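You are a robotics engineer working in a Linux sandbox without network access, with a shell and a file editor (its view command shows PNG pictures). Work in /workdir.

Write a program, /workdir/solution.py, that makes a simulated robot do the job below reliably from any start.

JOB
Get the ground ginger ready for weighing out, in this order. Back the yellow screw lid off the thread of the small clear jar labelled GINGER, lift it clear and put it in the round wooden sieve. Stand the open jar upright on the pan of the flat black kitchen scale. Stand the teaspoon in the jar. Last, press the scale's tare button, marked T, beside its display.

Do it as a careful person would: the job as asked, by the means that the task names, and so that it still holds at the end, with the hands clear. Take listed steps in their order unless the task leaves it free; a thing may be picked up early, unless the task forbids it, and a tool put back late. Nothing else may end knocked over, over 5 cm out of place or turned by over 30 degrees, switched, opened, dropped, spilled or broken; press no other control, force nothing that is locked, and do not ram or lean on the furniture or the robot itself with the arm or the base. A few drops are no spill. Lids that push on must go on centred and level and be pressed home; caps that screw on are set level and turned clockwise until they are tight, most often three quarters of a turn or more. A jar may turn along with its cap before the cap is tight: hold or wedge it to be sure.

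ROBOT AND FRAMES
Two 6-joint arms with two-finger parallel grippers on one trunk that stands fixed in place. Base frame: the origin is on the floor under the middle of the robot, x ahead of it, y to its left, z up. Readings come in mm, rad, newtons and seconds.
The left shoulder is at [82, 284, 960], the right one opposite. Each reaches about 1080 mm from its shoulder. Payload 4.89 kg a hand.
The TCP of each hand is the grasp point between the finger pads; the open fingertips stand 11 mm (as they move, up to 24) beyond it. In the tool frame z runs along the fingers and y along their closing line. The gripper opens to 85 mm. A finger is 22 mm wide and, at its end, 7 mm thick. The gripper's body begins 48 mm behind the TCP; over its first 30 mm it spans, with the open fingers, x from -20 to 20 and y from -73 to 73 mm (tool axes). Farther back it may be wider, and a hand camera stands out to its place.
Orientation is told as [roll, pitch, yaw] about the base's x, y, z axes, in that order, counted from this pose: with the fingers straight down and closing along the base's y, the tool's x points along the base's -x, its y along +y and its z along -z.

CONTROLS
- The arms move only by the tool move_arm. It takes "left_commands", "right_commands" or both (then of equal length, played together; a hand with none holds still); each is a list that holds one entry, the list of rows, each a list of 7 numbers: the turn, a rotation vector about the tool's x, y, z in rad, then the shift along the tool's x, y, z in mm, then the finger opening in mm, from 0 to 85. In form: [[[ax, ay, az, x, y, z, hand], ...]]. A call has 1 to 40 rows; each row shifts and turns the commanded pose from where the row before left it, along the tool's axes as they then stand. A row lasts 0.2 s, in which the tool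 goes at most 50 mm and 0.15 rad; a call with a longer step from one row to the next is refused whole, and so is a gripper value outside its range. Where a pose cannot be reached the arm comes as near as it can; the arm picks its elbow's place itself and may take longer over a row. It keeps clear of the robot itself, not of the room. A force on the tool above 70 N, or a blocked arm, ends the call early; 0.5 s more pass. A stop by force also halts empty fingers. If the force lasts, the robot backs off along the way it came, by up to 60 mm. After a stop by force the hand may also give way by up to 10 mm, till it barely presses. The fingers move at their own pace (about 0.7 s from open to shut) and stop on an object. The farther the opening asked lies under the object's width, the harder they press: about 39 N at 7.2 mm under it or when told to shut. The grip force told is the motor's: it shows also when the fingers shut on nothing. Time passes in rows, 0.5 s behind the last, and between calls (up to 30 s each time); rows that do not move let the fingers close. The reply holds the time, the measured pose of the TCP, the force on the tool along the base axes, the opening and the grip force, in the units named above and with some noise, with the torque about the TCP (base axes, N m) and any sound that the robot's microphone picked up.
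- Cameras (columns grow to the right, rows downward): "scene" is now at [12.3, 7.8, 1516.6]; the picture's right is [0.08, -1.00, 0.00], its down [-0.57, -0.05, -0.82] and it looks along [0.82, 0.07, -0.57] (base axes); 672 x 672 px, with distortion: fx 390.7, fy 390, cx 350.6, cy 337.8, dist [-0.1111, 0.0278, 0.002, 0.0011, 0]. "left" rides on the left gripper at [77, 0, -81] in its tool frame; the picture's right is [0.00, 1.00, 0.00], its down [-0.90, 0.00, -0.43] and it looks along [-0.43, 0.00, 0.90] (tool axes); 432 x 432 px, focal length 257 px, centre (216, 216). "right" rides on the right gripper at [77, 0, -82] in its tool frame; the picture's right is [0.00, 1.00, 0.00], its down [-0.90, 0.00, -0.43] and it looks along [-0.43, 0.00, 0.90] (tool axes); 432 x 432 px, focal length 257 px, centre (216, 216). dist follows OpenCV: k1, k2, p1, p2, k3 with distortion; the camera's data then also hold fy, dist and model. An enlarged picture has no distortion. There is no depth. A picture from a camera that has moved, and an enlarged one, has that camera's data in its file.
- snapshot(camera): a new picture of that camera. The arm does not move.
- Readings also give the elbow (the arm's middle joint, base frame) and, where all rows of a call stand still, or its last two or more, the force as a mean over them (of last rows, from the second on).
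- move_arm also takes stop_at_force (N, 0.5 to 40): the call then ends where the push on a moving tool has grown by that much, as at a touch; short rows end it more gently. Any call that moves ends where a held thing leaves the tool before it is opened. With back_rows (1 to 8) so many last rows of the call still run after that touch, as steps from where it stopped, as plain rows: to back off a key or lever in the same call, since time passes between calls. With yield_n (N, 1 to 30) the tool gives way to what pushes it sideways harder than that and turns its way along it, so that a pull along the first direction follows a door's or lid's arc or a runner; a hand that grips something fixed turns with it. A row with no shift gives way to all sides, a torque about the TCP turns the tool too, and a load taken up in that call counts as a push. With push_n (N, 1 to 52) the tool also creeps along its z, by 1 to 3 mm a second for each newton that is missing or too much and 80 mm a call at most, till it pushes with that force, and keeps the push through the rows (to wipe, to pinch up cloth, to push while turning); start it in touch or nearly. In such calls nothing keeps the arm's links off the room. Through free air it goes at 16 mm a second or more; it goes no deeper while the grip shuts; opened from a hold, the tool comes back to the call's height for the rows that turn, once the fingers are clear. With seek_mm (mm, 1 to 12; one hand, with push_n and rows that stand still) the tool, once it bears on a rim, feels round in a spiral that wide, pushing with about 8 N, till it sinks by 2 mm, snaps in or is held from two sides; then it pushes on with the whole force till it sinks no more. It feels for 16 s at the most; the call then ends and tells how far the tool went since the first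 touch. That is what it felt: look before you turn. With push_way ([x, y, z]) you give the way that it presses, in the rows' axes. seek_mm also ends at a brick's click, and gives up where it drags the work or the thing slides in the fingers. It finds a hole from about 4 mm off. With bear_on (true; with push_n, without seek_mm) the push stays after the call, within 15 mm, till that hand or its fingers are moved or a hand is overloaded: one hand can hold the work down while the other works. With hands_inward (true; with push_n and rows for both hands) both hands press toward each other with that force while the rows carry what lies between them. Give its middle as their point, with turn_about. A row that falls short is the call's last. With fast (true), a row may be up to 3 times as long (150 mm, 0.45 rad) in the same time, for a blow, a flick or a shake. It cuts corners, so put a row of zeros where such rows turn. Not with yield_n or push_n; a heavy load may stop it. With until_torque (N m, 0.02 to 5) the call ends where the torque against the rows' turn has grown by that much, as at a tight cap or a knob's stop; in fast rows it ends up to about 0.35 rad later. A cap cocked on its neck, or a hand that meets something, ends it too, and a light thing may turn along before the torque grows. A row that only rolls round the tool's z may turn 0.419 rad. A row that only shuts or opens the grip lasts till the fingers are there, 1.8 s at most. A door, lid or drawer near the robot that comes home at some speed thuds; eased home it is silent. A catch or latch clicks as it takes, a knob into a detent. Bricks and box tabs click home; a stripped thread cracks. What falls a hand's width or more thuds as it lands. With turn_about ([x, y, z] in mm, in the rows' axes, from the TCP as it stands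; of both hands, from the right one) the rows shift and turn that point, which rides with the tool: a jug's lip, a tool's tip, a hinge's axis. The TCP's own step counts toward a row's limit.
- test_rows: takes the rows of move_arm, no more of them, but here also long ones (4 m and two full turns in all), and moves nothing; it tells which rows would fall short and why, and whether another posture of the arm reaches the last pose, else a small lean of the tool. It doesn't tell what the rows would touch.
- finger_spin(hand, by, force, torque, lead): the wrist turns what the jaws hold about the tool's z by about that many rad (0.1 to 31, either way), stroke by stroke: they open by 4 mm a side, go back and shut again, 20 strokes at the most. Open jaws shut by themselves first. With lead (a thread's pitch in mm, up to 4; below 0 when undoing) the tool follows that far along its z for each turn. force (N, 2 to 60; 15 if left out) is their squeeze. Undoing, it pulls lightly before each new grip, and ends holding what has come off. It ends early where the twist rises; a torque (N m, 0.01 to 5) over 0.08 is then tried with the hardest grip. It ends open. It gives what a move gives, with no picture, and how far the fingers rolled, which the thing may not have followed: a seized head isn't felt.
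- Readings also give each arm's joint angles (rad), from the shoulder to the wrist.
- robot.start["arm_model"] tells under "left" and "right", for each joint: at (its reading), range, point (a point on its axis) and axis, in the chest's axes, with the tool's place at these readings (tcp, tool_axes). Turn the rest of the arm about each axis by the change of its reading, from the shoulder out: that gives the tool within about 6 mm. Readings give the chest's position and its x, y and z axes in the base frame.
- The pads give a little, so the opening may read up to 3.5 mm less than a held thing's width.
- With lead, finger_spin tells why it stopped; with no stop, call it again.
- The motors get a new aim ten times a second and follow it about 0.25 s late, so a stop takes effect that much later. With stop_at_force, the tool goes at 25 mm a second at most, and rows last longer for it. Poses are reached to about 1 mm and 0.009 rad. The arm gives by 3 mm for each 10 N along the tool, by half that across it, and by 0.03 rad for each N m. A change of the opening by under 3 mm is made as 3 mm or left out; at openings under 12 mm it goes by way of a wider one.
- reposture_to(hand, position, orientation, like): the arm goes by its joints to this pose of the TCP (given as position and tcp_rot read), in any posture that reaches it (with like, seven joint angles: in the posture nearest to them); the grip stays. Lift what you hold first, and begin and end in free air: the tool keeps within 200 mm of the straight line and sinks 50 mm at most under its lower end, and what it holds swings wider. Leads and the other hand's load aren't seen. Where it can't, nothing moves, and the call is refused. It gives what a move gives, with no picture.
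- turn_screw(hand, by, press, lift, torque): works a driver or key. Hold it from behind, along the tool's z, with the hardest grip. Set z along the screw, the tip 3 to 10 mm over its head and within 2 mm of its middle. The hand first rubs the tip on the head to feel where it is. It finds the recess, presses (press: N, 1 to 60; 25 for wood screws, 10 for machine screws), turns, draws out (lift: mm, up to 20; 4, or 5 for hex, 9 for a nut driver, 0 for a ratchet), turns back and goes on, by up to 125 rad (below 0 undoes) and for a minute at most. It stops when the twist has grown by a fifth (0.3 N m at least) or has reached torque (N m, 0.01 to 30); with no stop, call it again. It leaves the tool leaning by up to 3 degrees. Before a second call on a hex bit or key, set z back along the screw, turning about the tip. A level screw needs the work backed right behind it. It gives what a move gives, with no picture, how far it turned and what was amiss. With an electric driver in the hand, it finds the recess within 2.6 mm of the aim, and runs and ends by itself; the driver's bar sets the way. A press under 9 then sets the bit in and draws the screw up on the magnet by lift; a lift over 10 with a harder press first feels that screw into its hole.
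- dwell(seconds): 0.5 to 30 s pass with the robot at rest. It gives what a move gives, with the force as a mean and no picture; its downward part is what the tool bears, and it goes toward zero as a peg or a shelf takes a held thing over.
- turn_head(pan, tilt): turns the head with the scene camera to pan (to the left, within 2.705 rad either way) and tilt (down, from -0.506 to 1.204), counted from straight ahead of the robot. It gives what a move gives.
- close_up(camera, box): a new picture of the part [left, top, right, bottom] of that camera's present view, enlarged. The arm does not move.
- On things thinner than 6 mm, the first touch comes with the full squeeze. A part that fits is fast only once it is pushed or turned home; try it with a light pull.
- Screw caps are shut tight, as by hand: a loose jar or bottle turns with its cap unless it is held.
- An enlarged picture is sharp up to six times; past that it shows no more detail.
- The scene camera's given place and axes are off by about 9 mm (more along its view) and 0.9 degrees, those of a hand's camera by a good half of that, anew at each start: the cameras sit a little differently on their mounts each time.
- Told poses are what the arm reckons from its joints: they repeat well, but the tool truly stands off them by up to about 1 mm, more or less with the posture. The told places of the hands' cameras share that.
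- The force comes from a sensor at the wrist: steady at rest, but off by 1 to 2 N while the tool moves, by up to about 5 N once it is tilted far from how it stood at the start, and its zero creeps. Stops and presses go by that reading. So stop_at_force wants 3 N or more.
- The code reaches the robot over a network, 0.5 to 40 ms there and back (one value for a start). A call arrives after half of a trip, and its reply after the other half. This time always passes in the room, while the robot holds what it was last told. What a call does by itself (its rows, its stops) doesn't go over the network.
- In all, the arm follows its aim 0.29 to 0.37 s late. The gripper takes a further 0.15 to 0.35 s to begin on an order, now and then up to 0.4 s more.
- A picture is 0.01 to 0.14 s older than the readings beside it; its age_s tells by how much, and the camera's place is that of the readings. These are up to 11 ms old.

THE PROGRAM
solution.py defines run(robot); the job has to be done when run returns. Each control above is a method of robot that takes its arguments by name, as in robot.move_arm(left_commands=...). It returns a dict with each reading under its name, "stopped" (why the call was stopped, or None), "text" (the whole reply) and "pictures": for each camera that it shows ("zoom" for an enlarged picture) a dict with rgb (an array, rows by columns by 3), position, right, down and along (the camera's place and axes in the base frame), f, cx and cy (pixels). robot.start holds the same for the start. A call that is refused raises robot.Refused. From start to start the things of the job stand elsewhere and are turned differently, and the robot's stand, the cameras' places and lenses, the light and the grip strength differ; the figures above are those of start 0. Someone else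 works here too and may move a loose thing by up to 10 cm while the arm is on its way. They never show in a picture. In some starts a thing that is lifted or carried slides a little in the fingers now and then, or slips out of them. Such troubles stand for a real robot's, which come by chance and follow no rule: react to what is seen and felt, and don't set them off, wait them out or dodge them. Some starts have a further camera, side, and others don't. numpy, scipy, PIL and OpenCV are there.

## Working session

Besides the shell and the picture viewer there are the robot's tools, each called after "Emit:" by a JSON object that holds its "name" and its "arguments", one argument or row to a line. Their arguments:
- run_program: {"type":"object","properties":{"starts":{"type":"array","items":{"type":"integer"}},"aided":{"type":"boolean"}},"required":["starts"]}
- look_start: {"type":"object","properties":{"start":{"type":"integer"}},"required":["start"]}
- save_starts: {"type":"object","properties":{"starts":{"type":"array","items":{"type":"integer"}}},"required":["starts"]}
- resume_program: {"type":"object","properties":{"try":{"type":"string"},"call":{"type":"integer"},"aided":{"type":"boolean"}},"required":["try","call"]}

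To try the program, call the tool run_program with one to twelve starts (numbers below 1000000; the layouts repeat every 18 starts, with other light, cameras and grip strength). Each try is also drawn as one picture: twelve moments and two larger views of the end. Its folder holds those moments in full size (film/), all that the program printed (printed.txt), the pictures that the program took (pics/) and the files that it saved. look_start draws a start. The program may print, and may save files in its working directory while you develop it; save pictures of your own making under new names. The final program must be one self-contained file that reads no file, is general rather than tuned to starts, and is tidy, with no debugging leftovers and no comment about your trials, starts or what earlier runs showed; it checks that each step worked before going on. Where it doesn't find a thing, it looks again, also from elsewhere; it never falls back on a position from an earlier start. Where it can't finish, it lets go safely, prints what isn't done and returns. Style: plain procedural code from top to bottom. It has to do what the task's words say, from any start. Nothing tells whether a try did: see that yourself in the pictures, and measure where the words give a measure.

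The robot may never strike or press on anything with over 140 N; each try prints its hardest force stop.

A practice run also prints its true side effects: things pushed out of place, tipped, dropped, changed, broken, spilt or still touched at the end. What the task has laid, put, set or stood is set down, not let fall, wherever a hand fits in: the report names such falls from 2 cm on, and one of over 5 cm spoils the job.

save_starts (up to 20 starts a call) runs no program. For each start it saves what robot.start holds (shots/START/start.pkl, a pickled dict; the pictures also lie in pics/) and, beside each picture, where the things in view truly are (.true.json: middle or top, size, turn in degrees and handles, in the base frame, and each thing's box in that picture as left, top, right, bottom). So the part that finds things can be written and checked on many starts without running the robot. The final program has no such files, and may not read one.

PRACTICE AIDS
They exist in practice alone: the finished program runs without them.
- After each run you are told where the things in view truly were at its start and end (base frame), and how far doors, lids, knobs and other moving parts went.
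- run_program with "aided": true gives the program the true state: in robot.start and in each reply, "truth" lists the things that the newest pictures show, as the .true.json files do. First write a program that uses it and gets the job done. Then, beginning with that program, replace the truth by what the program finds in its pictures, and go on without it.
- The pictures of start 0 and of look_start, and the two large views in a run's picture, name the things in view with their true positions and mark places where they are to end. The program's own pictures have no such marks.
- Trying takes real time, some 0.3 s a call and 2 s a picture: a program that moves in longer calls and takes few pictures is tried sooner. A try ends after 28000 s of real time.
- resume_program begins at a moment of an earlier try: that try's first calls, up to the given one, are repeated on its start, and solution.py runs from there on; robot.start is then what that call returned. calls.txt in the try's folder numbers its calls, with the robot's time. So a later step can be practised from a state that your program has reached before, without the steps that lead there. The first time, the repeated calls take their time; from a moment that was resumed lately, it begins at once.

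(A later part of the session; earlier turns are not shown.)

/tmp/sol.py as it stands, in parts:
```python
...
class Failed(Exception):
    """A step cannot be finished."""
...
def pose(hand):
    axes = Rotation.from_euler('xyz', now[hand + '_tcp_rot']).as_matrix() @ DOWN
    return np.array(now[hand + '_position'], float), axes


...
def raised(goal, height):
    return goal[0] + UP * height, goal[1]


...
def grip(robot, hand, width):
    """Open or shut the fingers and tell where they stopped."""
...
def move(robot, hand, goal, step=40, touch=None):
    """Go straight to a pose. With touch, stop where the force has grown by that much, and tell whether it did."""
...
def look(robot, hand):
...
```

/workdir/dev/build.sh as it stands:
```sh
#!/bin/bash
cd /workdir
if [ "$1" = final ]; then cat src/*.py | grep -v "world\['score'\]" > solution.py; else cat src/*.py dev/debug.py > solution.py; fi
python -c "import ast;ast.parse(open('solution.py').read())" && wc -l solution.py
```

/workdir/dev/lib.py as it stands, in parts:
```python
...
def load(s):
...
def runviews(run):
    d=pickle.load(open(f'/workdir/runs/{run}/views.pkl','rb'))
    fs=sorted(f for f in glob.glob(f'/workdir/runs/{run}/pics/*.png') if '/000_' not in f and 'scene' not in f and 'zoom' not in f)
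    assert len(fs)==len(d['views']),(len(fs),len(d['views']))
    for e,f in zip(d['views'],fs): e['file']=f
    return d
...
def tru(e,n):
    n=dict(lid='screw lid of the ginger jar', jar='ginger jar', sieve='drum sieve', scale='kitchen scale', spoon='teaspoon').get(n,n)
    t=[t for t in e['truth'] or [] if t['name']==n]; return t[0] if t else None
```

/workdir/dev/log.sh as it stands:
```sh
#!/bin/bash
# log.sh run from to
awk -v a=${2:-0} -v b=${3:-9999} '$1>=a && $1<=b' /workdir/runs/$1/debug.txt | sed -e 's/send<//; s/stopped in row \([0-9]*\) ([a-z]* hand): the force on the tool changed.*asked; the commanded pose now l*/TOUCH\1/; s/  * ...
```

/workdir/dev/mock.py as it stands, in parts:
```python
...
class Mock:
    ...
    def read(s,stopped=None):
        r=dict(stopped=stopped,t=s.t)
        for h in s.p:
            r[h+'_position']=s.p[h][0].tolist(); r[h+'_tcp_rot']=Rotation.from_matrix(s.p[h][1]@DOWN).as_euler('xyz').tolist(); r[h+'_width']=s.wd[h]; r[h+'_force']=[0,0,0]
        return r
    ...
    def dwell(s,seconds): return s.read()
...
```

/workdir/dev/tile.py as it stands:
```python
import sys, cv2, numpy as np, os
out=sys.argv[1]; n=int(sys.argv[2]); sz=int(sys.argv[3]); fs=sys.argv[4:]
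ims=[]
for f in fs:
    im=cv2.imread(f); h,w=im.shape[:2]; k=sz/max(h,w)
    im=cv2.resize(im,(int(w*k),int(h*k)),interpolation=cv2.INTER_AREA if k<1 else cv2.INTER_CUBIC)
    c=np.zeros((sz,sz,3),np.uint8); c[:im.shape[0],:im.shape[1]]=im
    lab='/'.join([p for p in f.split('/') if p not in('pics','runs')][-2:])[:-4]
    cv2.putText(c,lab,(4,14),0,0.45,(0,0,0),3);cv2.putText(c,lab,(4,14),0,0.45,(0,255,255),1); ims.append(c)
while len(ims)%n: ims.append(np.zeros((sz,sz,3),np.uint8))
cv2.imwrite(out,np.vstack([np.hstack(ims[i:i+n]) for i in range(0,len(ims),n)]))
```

```bash
cd /workdir; dev/log.sh 015_start8 81 125
```

```text
 81 130.2 find lid left [1029.5 302.3 30. ] 0.98 1.00 true [1030.0, 302.0, 923.0] tilt 0 err 0.6
 81 130.2 find sieve left [1026.2 301.8] 0.97 true [1026.0, 302.0, 931.0] tilt 0 err 0.3
 81 130.2 choose free_route<travel<rest n 11 last 13 max 13
 82 130.2 L move<travel [560.4 381.5 1199. ] F [0.3 0.1 -0.8] w 79.5 
 83 133.5 R move<carry_jar_to_pan [746.7 230. 991.2] F [-1.4 2.3 0.7] w 68.4 
 84 134.8 R move<carry_jar_to_pan [768.3 -100.2 991.4] F [0. 4.2 1.3] w 68.4 
 84 140.1 choose free_route<look_down_at<carry_jar_to_pan n 11 last 12 max 12
 84 140.1 choose free_route<travel<look_down_at n 11 last 12 max 12
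 85 140.1 L move<travel [753.4 -72.9 1191.6] F [0.6 1.1 -1. ] w 79.5 
 86 148.3 find scale left [736.6 -205.7 346.8] 0.55 0.63 true [736.0, -205.0, 909.0] tilt 0 err 0.9
 87 148.3 R move<carry_jar_to_pan [768.4 -100.2 991.1] F [-0.9 2.5 0.5] w 68.4 
 88 149.7 R move<carry_jar_to_pan [754.8 -208.9 991.2] F [0.6 4.3 0.2] w 68.4 
 89 152.0 L move<travel [712.9 -111.9 1173.3] F [0.7 0.8 -0.9] w 80.0 
 90 153.3 find scale left None 0.42 0.09 true [703.0, -306.0, 909.0] tilt 0
 91 153.3 R move<set_down [754.5 -209.1 986.5] F [0.5 4.4 2.3] w 68.4 TOUCH4
 92 155.2 R grip<let_go [753.9 -210. 986.5] F [-0.1 0.9 0.8] w 85.3 
 93 156.5 R move<let_go [644.1 -243.1 1023.6] F [-0.3 0.7 1. ] w 85.3 
 94 158.4 R move<travel [520. -299.1 1199.1] F [-0.3 0.8 0.6] w 85.3 
 95 160.2 L move<travel [718.3 -125. 1116.1] F [0.5 1.2 -0.9] w 79.5 
 96 161.3 find jar left [767.1 -194.3 18. ] 0.43 0.72 true [773.0, -202.0, 950.0] tilt 0 err 9.7
 98 161.3 L grip<pick_up_spoon [718.4 -125. 1116.1] F [0.4 1.1 -1. ] w 30.4 
 99 163.4 L move<travel [763.8 153. 1006.8] F [0.9 0. -0.3] w 30.4 
100 165.7 find spoon left [806.4 67.9 281. ] 0.88 0.83 true [806.0, 66.0, 907.0] tilt 13 err 2.0
101 165.7 L move<close_in [763.6 153. 1006.7] F [0.5 -0.1 0. ] w 30.4 
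102 167.1 find spoon left [806.8 67.5 281.2] 0.87 0.82 true [806.0, 66.0, 907.0] tilt 13 err 1.7
103 167.1 L move<travel [795.6 127.1 1006.5] F [0.6 0.7 -0.8] w 30.4 
104 168.7 find spoon left [806.5 67.7 281.3] 0.88 0.87 true [806.0, 66.0, 907.0] tilt 13 err 1.8
105 168.7 L move<close_in [797.4 115.1 978.8] F [0.6 0.8 -0.5] w 30.4 
106 171.0 find spoon left [807. 68.5 280.9] 0.91 0.92 true [806.0, 66.0, 907.0] tilt 13 err 2.7
107 171.0 L move<close_in [798.9 105.7 956.8] F [0.2 0.5 -0.5] w 30.4 
108 173.2 find spoon left [806.6 68.8 281. ] 0.90 0.91 true [806.0, 66.0, 907.0] tilt 13 err 2.8
109 173.2 L move<close_in [801.7 95.8 936. ] F [0.5 0.2 -0.4] w 30.4 
110 175.3 find spoon left [806.6 68.6 281.1] 0.91 0.92 true [806.0, 66.0, 907.0] tilt 13 err 2.6
111 175.3 L move<pick_up_spoon [801.2 92.6 924.8] F [0.6 0.9 0.6] w 30.4 TOUCH9i
112 178.2 L grip<pick_up_spoon [801.3 92.7 925.2] F [0.2 0. 1.3] w 7.5 
113 179.9 L move<pick_up_spoon [801.4 93.3 965. ] F [0.4 0.8 -1. ] w 7.5 
113 181.3 choose free_route<travel<lower_spoon_into_jar n 4 last 33 max 33
114 181.3 L move<travel [801.6 92.9 1098.9] F [1.2 1. -1.2] w 7.5 
115 182.8 L move<travel [753.5 -182.9 1148.3] F [0.6 1.9 -2.2] w 7.5 
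117 187.7 likeness 0.96
118 187.7 L move<lower_spoon_into_jar [753.4 -182. 1033.6] F [0.9 1.5 -1.7] w 2.9 
119 193.1 L grip<stand_spoon_in_jar [753.4 -181.9 1033.5] F [0.5 1.4 -1.6] w 84.7 
119 195.2 choose free_route<look_down_at<stand_spoon_in_jar n 4 last 28 max 28
119 195.2 choose free_route<travel<look_down_at n 4 last 28 max 28
120 195.2 L move<travel [753.9 -182.3 1099.2] F [0.7 1.3 -1.9] w 84.7 
121 196.3 L move<travel [733.5 -119.4 1117.2] F [1.5 0.8 -1.1] w 84.7 
122 201.4 find spoon left None 0.41 0.38 true [755.0, -205.0, 976.0] tilt 114
123 201.4 likeness 1.00
124 201.4 L move<travel [739.6 -152.5 1133.3] F [0.1 1.3 -0.1] w 84.7 
125 204.1 find spoon left None 0.43 0.14 true [755.0, -205.0, 976.0] tilt 114
```

View /workdir/runs/015_start8/film.png

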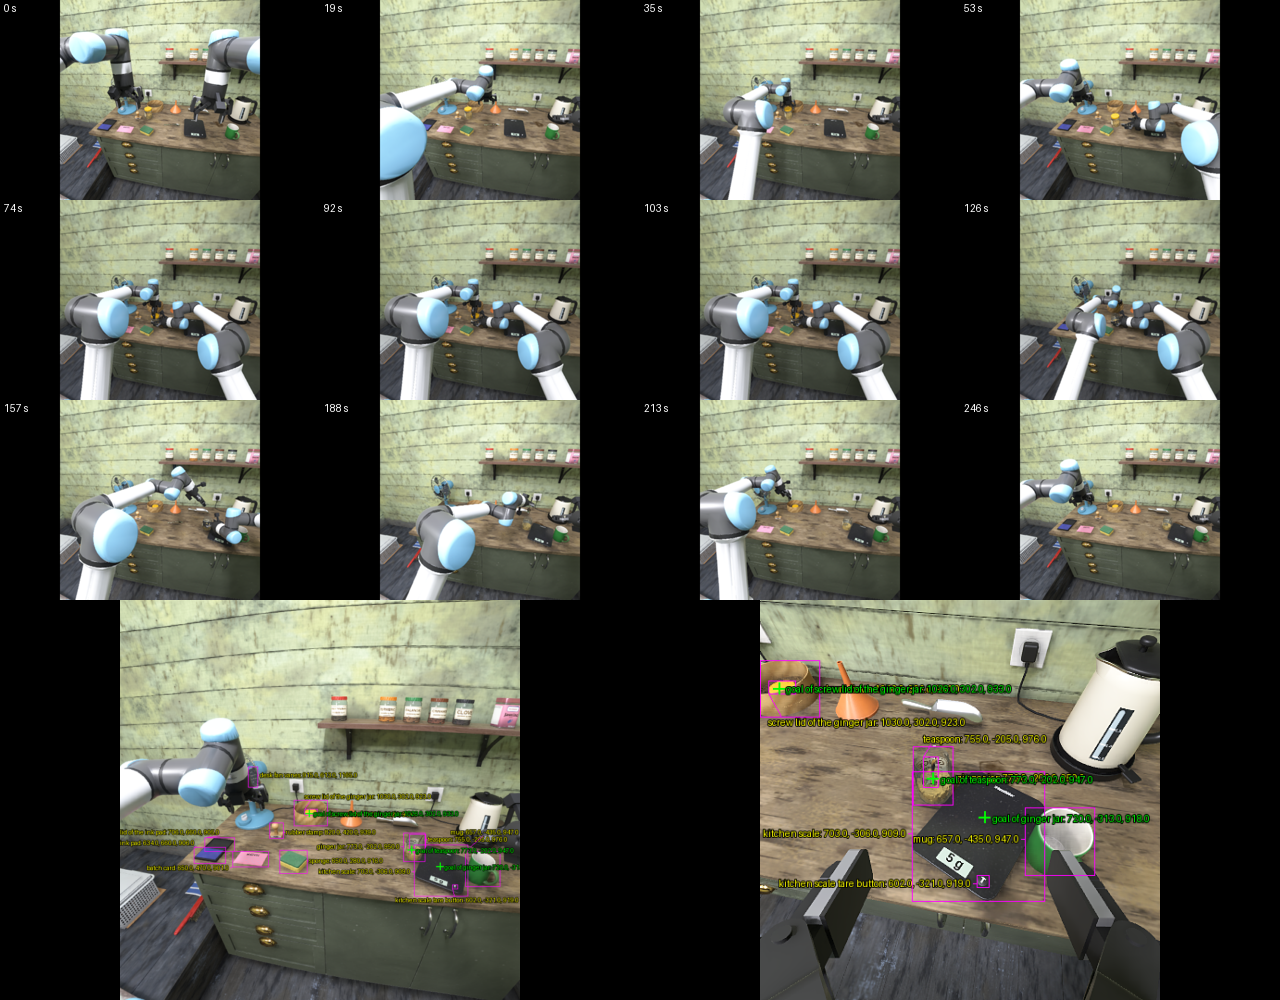

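```bash
cd /workdir; for s in 23 25 30 33 34 35; do echo == $s; dev/log.sh 015_start$s 16 | grep -E "find (scale|jar)|likeness|writing|None|R move<set_down|L move<set_down.*TOUCH|grip<pick_up_spoon.*w [0-9]\.|heard" | cut -c1-110; done
cat > /tmp/exp.py <<'E'
def _exp(robot):
    look(robot,'right')
    move(robot,'right',raised(pose('right'),39),15); look(robot,'right')
    robot.dwell(seconds=1); look(robot,'right')
    move(robot,'right',raised(pose('right'),-45),3,touch=5); look(robot,'right')
    for dz in (0,-10,-10,-10):
        grip(robot,'right',85); p=pose('right'); move(robot,'right',raised(p,dz)); grip(robot,'right',0); look(robot,'right')
    raise Failed('x')
stand_jar_on_scale=_exp
E
cat dev/resume.py
```

```text
== 23
 29 42.5 L move<set_down [779.6 101.3 988.6] F [0.1 -0.4 1.1] w 71.5 TOUCH3i
 77 124.6 L move<set_down [927.7 228.9 934.9] F [-0.3 -0.2 1.5] w 69.2 TOUCH4i
 85 146.2 find scale left [749.4 -151.2 359.9] 0.65 0.40 true [750.0, -150.0, 909.0] tilt 0 err 1.3
 86 146.2 R move<set_down [769.4 -152.4 969.9] F [1.7 -1.9 0.9] w 70.8 
 87 148.8 R move<set_down [769.3 -152.4 970. ] F [1.3 -1.7 0.6] w 70.8 TOUCH3
 92 156.7 find jar left [770.2 -153.2 18. ] 0.93 0.99 true [770.0, -151.0, 968.0] tilt 0 err 2.2
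104 174.1 L grip<pick_up_spoon [630.9 5.6 926.6] F [-0.3 -0.8 1.4] w 7.6 
110 183.6 likeness 0.99
116 198.8 find spoon left None 0.44 0.27 true [785.0, -154.0, 995.0] tilt 71
117 198.8 likeness 0.00
121 212.9 find scale right [751.3 -149.9 360.3] 0.72 0.26 true [750.0, -150.0, 909.0] tilt 0 err 1.3
123 216.0 R move<press_tare [659.9 -207.1 944. ] F [2.2 -1.4 2.2] w 0.0 TOUCH12 heard: click
126 222.6 writing 28.5
== 25
 29 43.9 L move<set_down [772.5 206.1 990.9] F [-0.1 0.6 1.1] w 70.4 TOUCH3i
 77 126.8 L move<set_down [977.3 329.2 939.8] F [1.2 0.7 1.7] w 69.4 TOUCH4i
 85 149.1 find scale left [799. -49.6 360.5] 0.58 0.47 true [800.0, -50.0, 909.0] tilt 0 err 1.1
 86 149.1 R move<set_down [818.3 -51.4 970.8] F [1.9 -2.2 0.2] w 70.1 
 87 151.7 R move<set_down [818.2 -51.6 970.7] F [0.5 -2.3 1.7] w 70.1 TOUCH3
 92 159.9 find jar left [819.5 -50.2 18. ] 0.94 0.97 true [819.0, -52.0, 968.0] tilt 0 err 1.9
104 175.6 L grip<pick_up_spoon [855.5 101.1 924.4] F [0.3 0.4 2.3] w 6.4 
108 183.8 L move<set_down [666.7 163.1 924.4] F [0. 0.6 1.6] w 6.4 TOUCH3i
120 199.2 L grip<pick_up_spoon [670.1 137.2 926.9] F [1.2 -0.3 2.7] w 7.7 
125 207.0 likeness 0.98
131 222.5 find spoon left None 0.39 0.38 true [832.0, -60.0, 996.0] tilt 66
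132 222.5 likeness 0.20
136 237.4 find scale right [800.5 -49.3 -0.2] 0.71 0.37 true [800.0, -50.0, 909.0] tilt 0 err 0.9
138 239.9 R move<press_tare [709.3 -106.9 944.7] F [1.9 -0.9 1.7] w 0.0 TOUCH13 heard: click
141 246.1 writing 29.0
== 30
 29 43.6 L move<set_down [772. 77.2 989.1] F [0.6 1.1 1.1] w 69.4 TOUCH3i
 77 130.8 L move<set_down [1027.7 280.5 935.4] F [0.2 1.2 1.3] w 67.5 TOUCH6i
 86 159.0 find scale left [799.5 -100.1 360.1] 0.60 0.20 true [800.0, -100.0, 909.0] tilt 0 err 0.5
 87 159.0 R move<set_down [819.1 -100.8 970.1] F [-4.3 1.6 0.6] w 68.8 
 88 161.4 R move<set_down [819.1 -100.7 970.1] F [-4. 1.4 1.4] w 68.8 TOUCH3
 93 169.3 find jar left [821.8 -101.5 18. ] 0.95 0.98 true [822.0, -99.0, 968.0] tilt 0 err 2.5
105 188.8 L grip<pick_up_spoon [698.8 156.5 926.3] F [0. 2.2 2.6] w 7.0 
110 197.8 likeness 0.99
116 213.0 find spoon left None 0.39 0.32 true [835.0, -110.0, 996.0] tilt 70
117 213.0 likeness 0.12
121 226.8 find scale right [799.9 -99.4 0.3] 0.67 0.28 true [800.0, -100.0, 909.0] tilt 0 err 0.6
123 229.2 R move<press_tare [708.4 -156.8 944. ] F [-2.3 1.3 2.1] w 0.0 TOUCH13 heard: click
126 235.3 writing 28.0
== 33
 29 44.4 L move<set_down [748.4 229.2 989.7] F [-0.2 -1.2 1.3] w 71.6 TOUCH3i
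 77 124.6 L move<set_down [927.4 329.3 935.3] F [-1.1 -1.9 2.2] w 69.2 TOUCH5i
 85 141.8 find scale left [747.6 -50.2 -0. ] 0.53 0.57 true [750.0, -50.0, 909.0] tilt 0 err 2.4
 86 141.8 R move<set_down [767.7 -51.6 970.9] F [2. 0.8 0.3] w 67.6 
 87 144.2 R move<set_down [767.7 -51.6 970.9] F [2.2 0.5 1.3] w 67.6 TOUCH3
 92 151.8 find jar left [767.3 -51.7 18. ] 0.99 1.00 true [768.0, -51.0, 968.0] tilt 0 err 1.0
104 166.5 L grip<pick_up_spoon [602.5 106.9 926.9] F [0.2 0.5 2.7] w 7.6 
109 173.9 likeness 0.98
115 189.2 find spoon left None 0.39 0.36 true [781.0, -58.0, 997.0] tilt 66
116 189.2 likeness 0.15
120 202.8 find scale right [750. -50.3 -0.1] 0.75 0.39 true [750.0, -50.0, 909.0] tilt 0 err 0.3
122 205.2 R move<press_tare [659.5 -108.5 944.8] F [1.6 0.2 2.8] w 0.0 TOUCH12 heard: click
125 211.1 writing 28.5
== 34
 60 101.2 L move<set_down [930.5 231.4 935.4] F [0. -0.2 0.7] w 68.3 TOUCH4i
 68 124.3 find scale left [748.5 -151.7 -0. ] 0.62 0.74 true [750.0, -150.0, 909.0] tilt 0 err 2.2
 69 124.3 R move<set_down [768.2 -152.8 970.3] F [1.8 1. -5.3] w 69.5 
 70 126.8 R move<set_down [768.5 -152.7 969.6] F [1.8 1.3 -3.7] w 69.5 TOUCH3
 75 134.2 find jar left [766.3 -154. 18. ] 0.90 0.96 true [767.0, -152.0, 968.0] tilt 0 err 2.1
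 87 153.2 L grip<pick_up_spoon [819.7 70.5 927. ] F [-0.2 0.5 2.3] w 7.1 
 92 161.7 likeness 0.99
 98 176.6 find spoon left None 0.43 0.27 true [770.0, -166.0, 994.0] tilt 68
 99 176.6 likeness 0.07
103 190.6 find scale right [750.8 -150.8 0.2] 0.72 0.36 true [750.0, -150.0, 909.0] tilt 0 err 1.1
105 193.0 R move<press_tare [659. -207.6 944.8] F [1.3 1.2 0.3] w 0.0 TOUCH11 heard: click
108 198.7 writing 34.0
109 198.7 find scale right [751. -150.6 0. ] 0.72 0.27 true [750.0, -150.0, 909.0] tilt 0 err 1.2
111 201.2 R move<press_tare [659.8 -207.3 944.8] F [1.3 1.4 -0.2] w 0.0 TOUCH12 heard: click
114 207.0 writing 28.5
== 35
 61 103.5 L move<set_down [928.9 279.3 934.4] F [0.3 -0.5 1.1] w 68.4 TOUCH5i
 69 125.1 find scale left [749.7 -99.4 0.1] 0.56 0.53 true [750.0, -100.0, 909.0] tilt 0 err 0.6
 70 125.1 R move<set_down [768.9 -100.9 969.6] F [1.8 1.6 2.2] w 70.8 
 71 127.6 R move<set_down [769.2 -100.9 969.1] F [2.3 1.9 3.6] w 70.8 TOUCH3
 76 135.5 find jar left [769.2 -102. 18. ] 0.95 0.97 true [769.0, -101.0, 968.0] tilt 0 err 1.0
 94 158.6 L grip<pick_up_spoon [663.5 95.9 926.2] F [1.2 1. 2.7] w 7.6 
 99 166.4 likeness 0.99
105 181.5 find spoon left None 0.42 0.32 true [785.0, -100.0, 997.0] tilt 79
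106 181.5 likeness 0.16
110 195.1 find scale right [751. -98.7 360.5] 0.72 0.41 true [750.0, -100.0, 909.0] tilt 0 err 1.6
112 197.7 R move<press_tare [660. -155.5 944.3] F [1. 0.2 3.1] w 0.0 TOUCH12 heard: click
115 203.6 writing 28.5
import sys,pickle,base64,zlib,subprocess,numpy as np
run,call,*skip=sys.argv[1:]
subprocess.run('dev/build.sh')
d=pickle.load(open(f'runs/{run}/views.pkl','rb')); e=[v for v in d['views'] if v['n']<=int(call)][-1]
d=dict(views=[{k:e[k] for k in('n','world','loads')}],fix=d['fix'],world=d['world'])
blob=base64.b64encode(zlib.compress(pickle.dumps(d)))
s=open('solution.py').read().replace('#RESUME#',f"import base64, zlib\nRESUME = ({run!r}, {call}, {skip!r}, _pk.loads(zlib.decompress(base64.b64decode({blob!r}))))")
open('solution.py','w').write(s)
```

```bash
cd /workdir; python dev/resume.py 015_start8 82 unscrew_lid lay_lid_in_sieve; cat /tmp/exp.py >> solution.py
```

```text
1252 solution.py
```

Emit:
{"name": "resume_program", "arguments": {
  "try": "015_start8",
  "call": 82,
  "aided": true
}}

```text
start 8: the program ran to its end; ended at 162 s after 26 calls; force stops 0; side effects: none; picture: runs/016_start8/film.png
truly, at the start (base frame, mm): ginger jar middle [850.0, 324.0, 950.0], turned 172.0 degrees; screw lid of the ginger jar middle [850.0, 324.0, 996.0], turned 172.0 degrees; drum sieve middle [1026.0, 302.0, 931.0], turned 5.0 degrees; kitchen scale pan top [768.0, -100.0, 918.0], turned -90.0 degrees; teaspoon middle [768.0, 91.0, 907.0], turned -86.0 degrees; kitchen scale tare button middle [664.0, -155.0, 919.0], slid to -0.0 (shut 0.0, open 2.0); sponge middle [650.0, 280.0, 916.0]
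truly, at the end (base frame, mm): ginger jar middle [756.0, 248.0, 950.0], turned 172.0 degrees; screw lid of the ginger jar middle [1030.0, 302.0, 923.0], turned 41.0 degrees; drum sieve middle [1026.0, 302.0, 931.0], turned 5.0 degrees; kitchen scale pan top [768.0, -100.0, 918.0], turned -90.0 degrees; teaspoon middle [768.0, 91.0, 907.0], turned -86.0 degrees; kitchen scale tare button middle [664.0, -155.0, 919.0], slid to -0.0 (shut 0.0, open 2.0); sponge middle [650.0, 280.0, 916.0]; mug middle [680.0, -380.0, 947.0], turned -160.0 degrees; batch card middle [650.0, 470.0, 901.0], turned -88.0 degrees; rubber stamp middle [820.0, 420.0, 939.0], turned -80.0 degrees; ink pad middle [634.0, 660.0, 906.0], turned 0.0 degrees; kitchen scale middle [750.0, -100.0, 909.0], turned -90.0 degrees; desk fan vanes middle [915.0, 613.0, 1165.0], turned to 0.0 degrees (shut 0.0, open 180.0); lid of the ink pad middle [706.0, 660.0, 905.0], turned to 180.0 degrees (shut 0.0, open 180.0)
truly, parts that move: kitchen scale tare button slides from 0 (shut) to 2 (open) mm: -0 at the start, -0 to -0 on the way, -0 at the end; desk fan vanes turns from 0 (shut) to 180 (open) degrees: 0 at the start, 0 to 0 on the way, 0 at the end; desk fan speed dial turns from 0 (shut) to 120 (open) degrees: 0 at the start, 0 to 0 on the way, 0 at the end; top drawer slides from 0 (shut) to 455 (open) mm: 0 at the start, 0 to 0 on the way, 0 at the end; second drawer slides from 0 (shut) to 455 (open) mm: 0 at the start, 0 to 0 on the way, 0 at the end; lid of the ink pad turns from 0 (shut) to 180 (open) degrees: 180 at the start, 180 to 180 on the way, 180 at the end
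Done: find the things.
Done: unscrew the lid.
Done: put the lid in the sieve.
Not done: stand the jar on the scale, stand the spoon in the jar, press the tare button (x).
```

```bash
cd /workdir; dev/log.sh 016_start8 0 14; python - <<'E'
import pickle
d=pickle.load(open('runs/016_start8/views.pkl','rb'))
for e in d['views']:
    t=[t for t in e['truth'] if t['name']=='ginger jar']
    print(e['n'],e['pose'][0],e['width'],t and (t[0]['centre'],t[0].get('tilt')))
E
python dev/tile.py dev/t.png 4 400 $(ls runs/016_start8/pics/*right.png | tail -8)
```

```text
 2 133.5 R move [746.6 229.9 994. ] F [-2. 2.1 0.4] w 68.4 
 4 134.9 R [746.7 229.9 994.1] F [-2. 2.1 0.5] w 68.4 
 6 134.9 R move [746.8 230. 989.2] F [-1.7 2.1 2.9] w 68.4 TOUCH5
 8 138.0 R grip [746.8 230. 989.2] F [-1.9 2. 1.9] w 85.3 
 9 139.3 R move [746.8 230. 989.2] F [-2. 2.1 2.2] w 85.3 
 10 140.2 R grip [746.8 230. 989.3] F [-1.8 2.3 2. ] w 68.4 
 12 142.3 R grip [746.8 230. 989.3] F [-1.7 2.2 1.9] w 84.7 
 13 143.6 R move [747. 230. 979.2] F [-1.8 2. 1.6] w 84.7 
 14 144.4 R grip [746.9 229.9 979.2] F [-1.8 2. 1.6] w 68.4 
1 [746.8 230.1 954.6] 67.6 ([747.0, 231.0, 953.0], 0)
3 [746.6 229.9 994. ] 68.4 ([749.0, 235.0, 960.0], 12)
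5 [746.6 229.9 994. ] 68.4 ([749.0, 235.0, 961.0], 12)
7 [746.8 230.  989.2] 68.4 ([749.0, 235.0, 955.0], 12)
11 [746.8 230.  989.3] 68.4 ([756.0, 248.0, 950.0], 0)
15 [746.9 229.9 979.2] 68.4 ([756.0, 248.0, 950.0], 0)
19 [746.8 229.8 969.2] 68.4 ([756.0, 248.0, 950.0], 0)
23 [746.8 229.7 958.8] 67.9 ([756.0, 249.0, 950.0], 0)
```

View /workdir/dev/t.png

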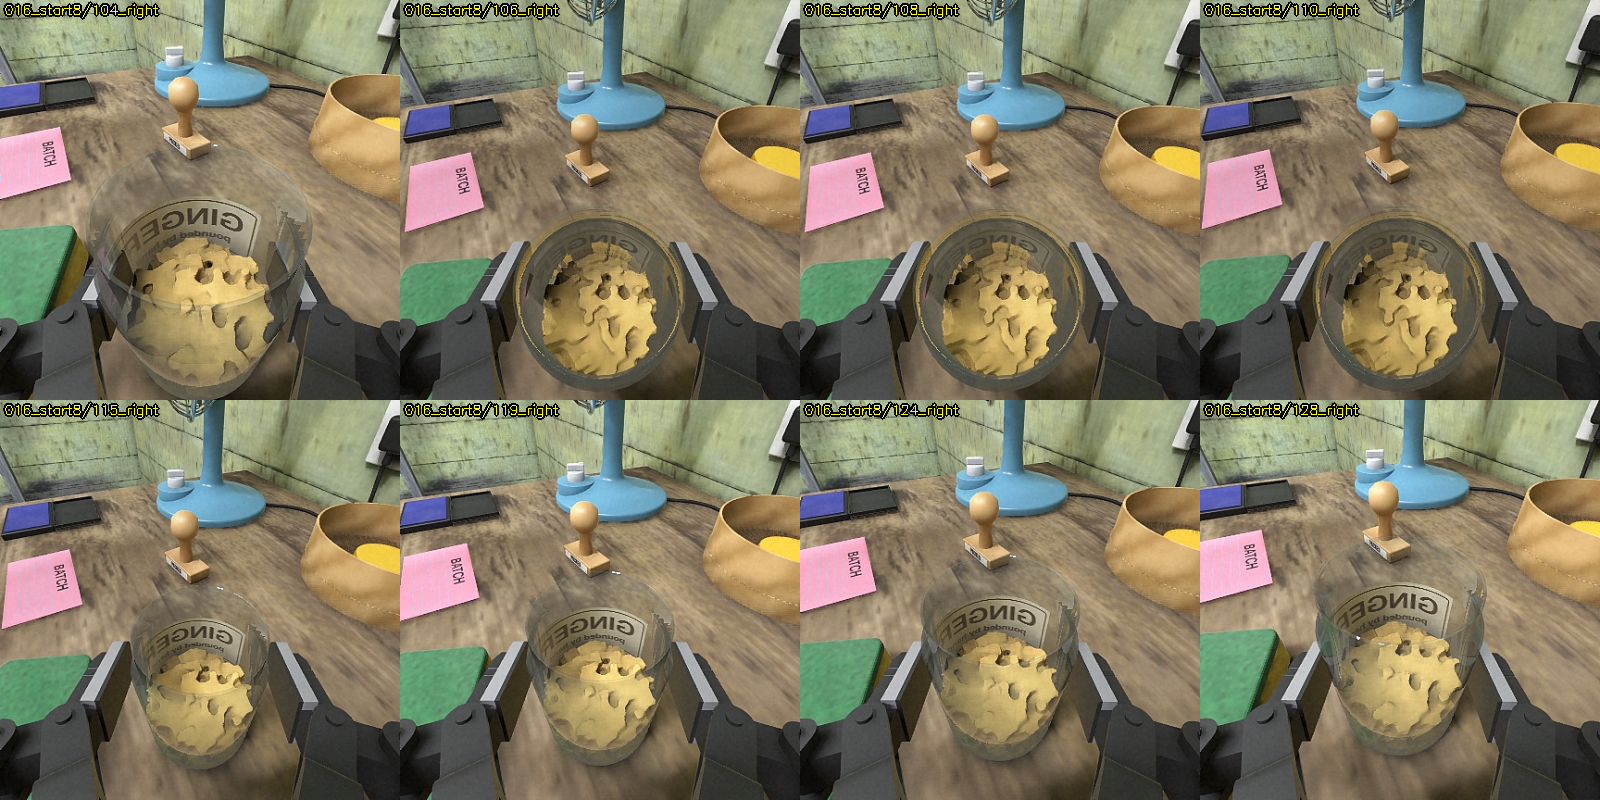

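```bash
cd /workdir; cat > dev/t13.py <<'E'
import sys; sys.path.insert(0,'dev')
exec(open('dev/lib.py').read())
L=[];R=[]
for s in (8,23,25,30,33,34):
    d=runviews(f'015_start{s}')
    for e in d['views']:
        if e['where'].startswith('lower_spoon'):
            im=cv2.imread(e['file'])
            t=tru(e,'spoon'); 
            if e['hand']=='left':
                L.append(cv2.resize(im[140:400,86:346],(300,300)))
                if t: print(s,(np.array(t['centre'])-e['pose'][0])@e['pose'][1],t.get('tilt'),e['loads']['left'][5,:3])
            else: R.append(cv2.resize(im[0:300,66:366],(300,300)))
cv2.imwrite('dev/t.png',np.vstack([np.hstack(L),np.hstack(R)]))
E
python dev/t13.py
```

```text
8 [15.   0.3 27.8] 91 [14.7  0.  26.9]
23 [14.5  0.4 29.3] 90 [15.5  0.1 29.2]
25 [13.8 -0.3 27.8] 90 [15.3  0.  27.2]
30 [13.2 -0.8 27.7] 90 [13.8  0.  27.3]
33 [13.   0.6 28.1] 90 [15.7  0.  28.2]
34 [12.   0.4 26.9] 90 [14.4 -0.  28.1]
```

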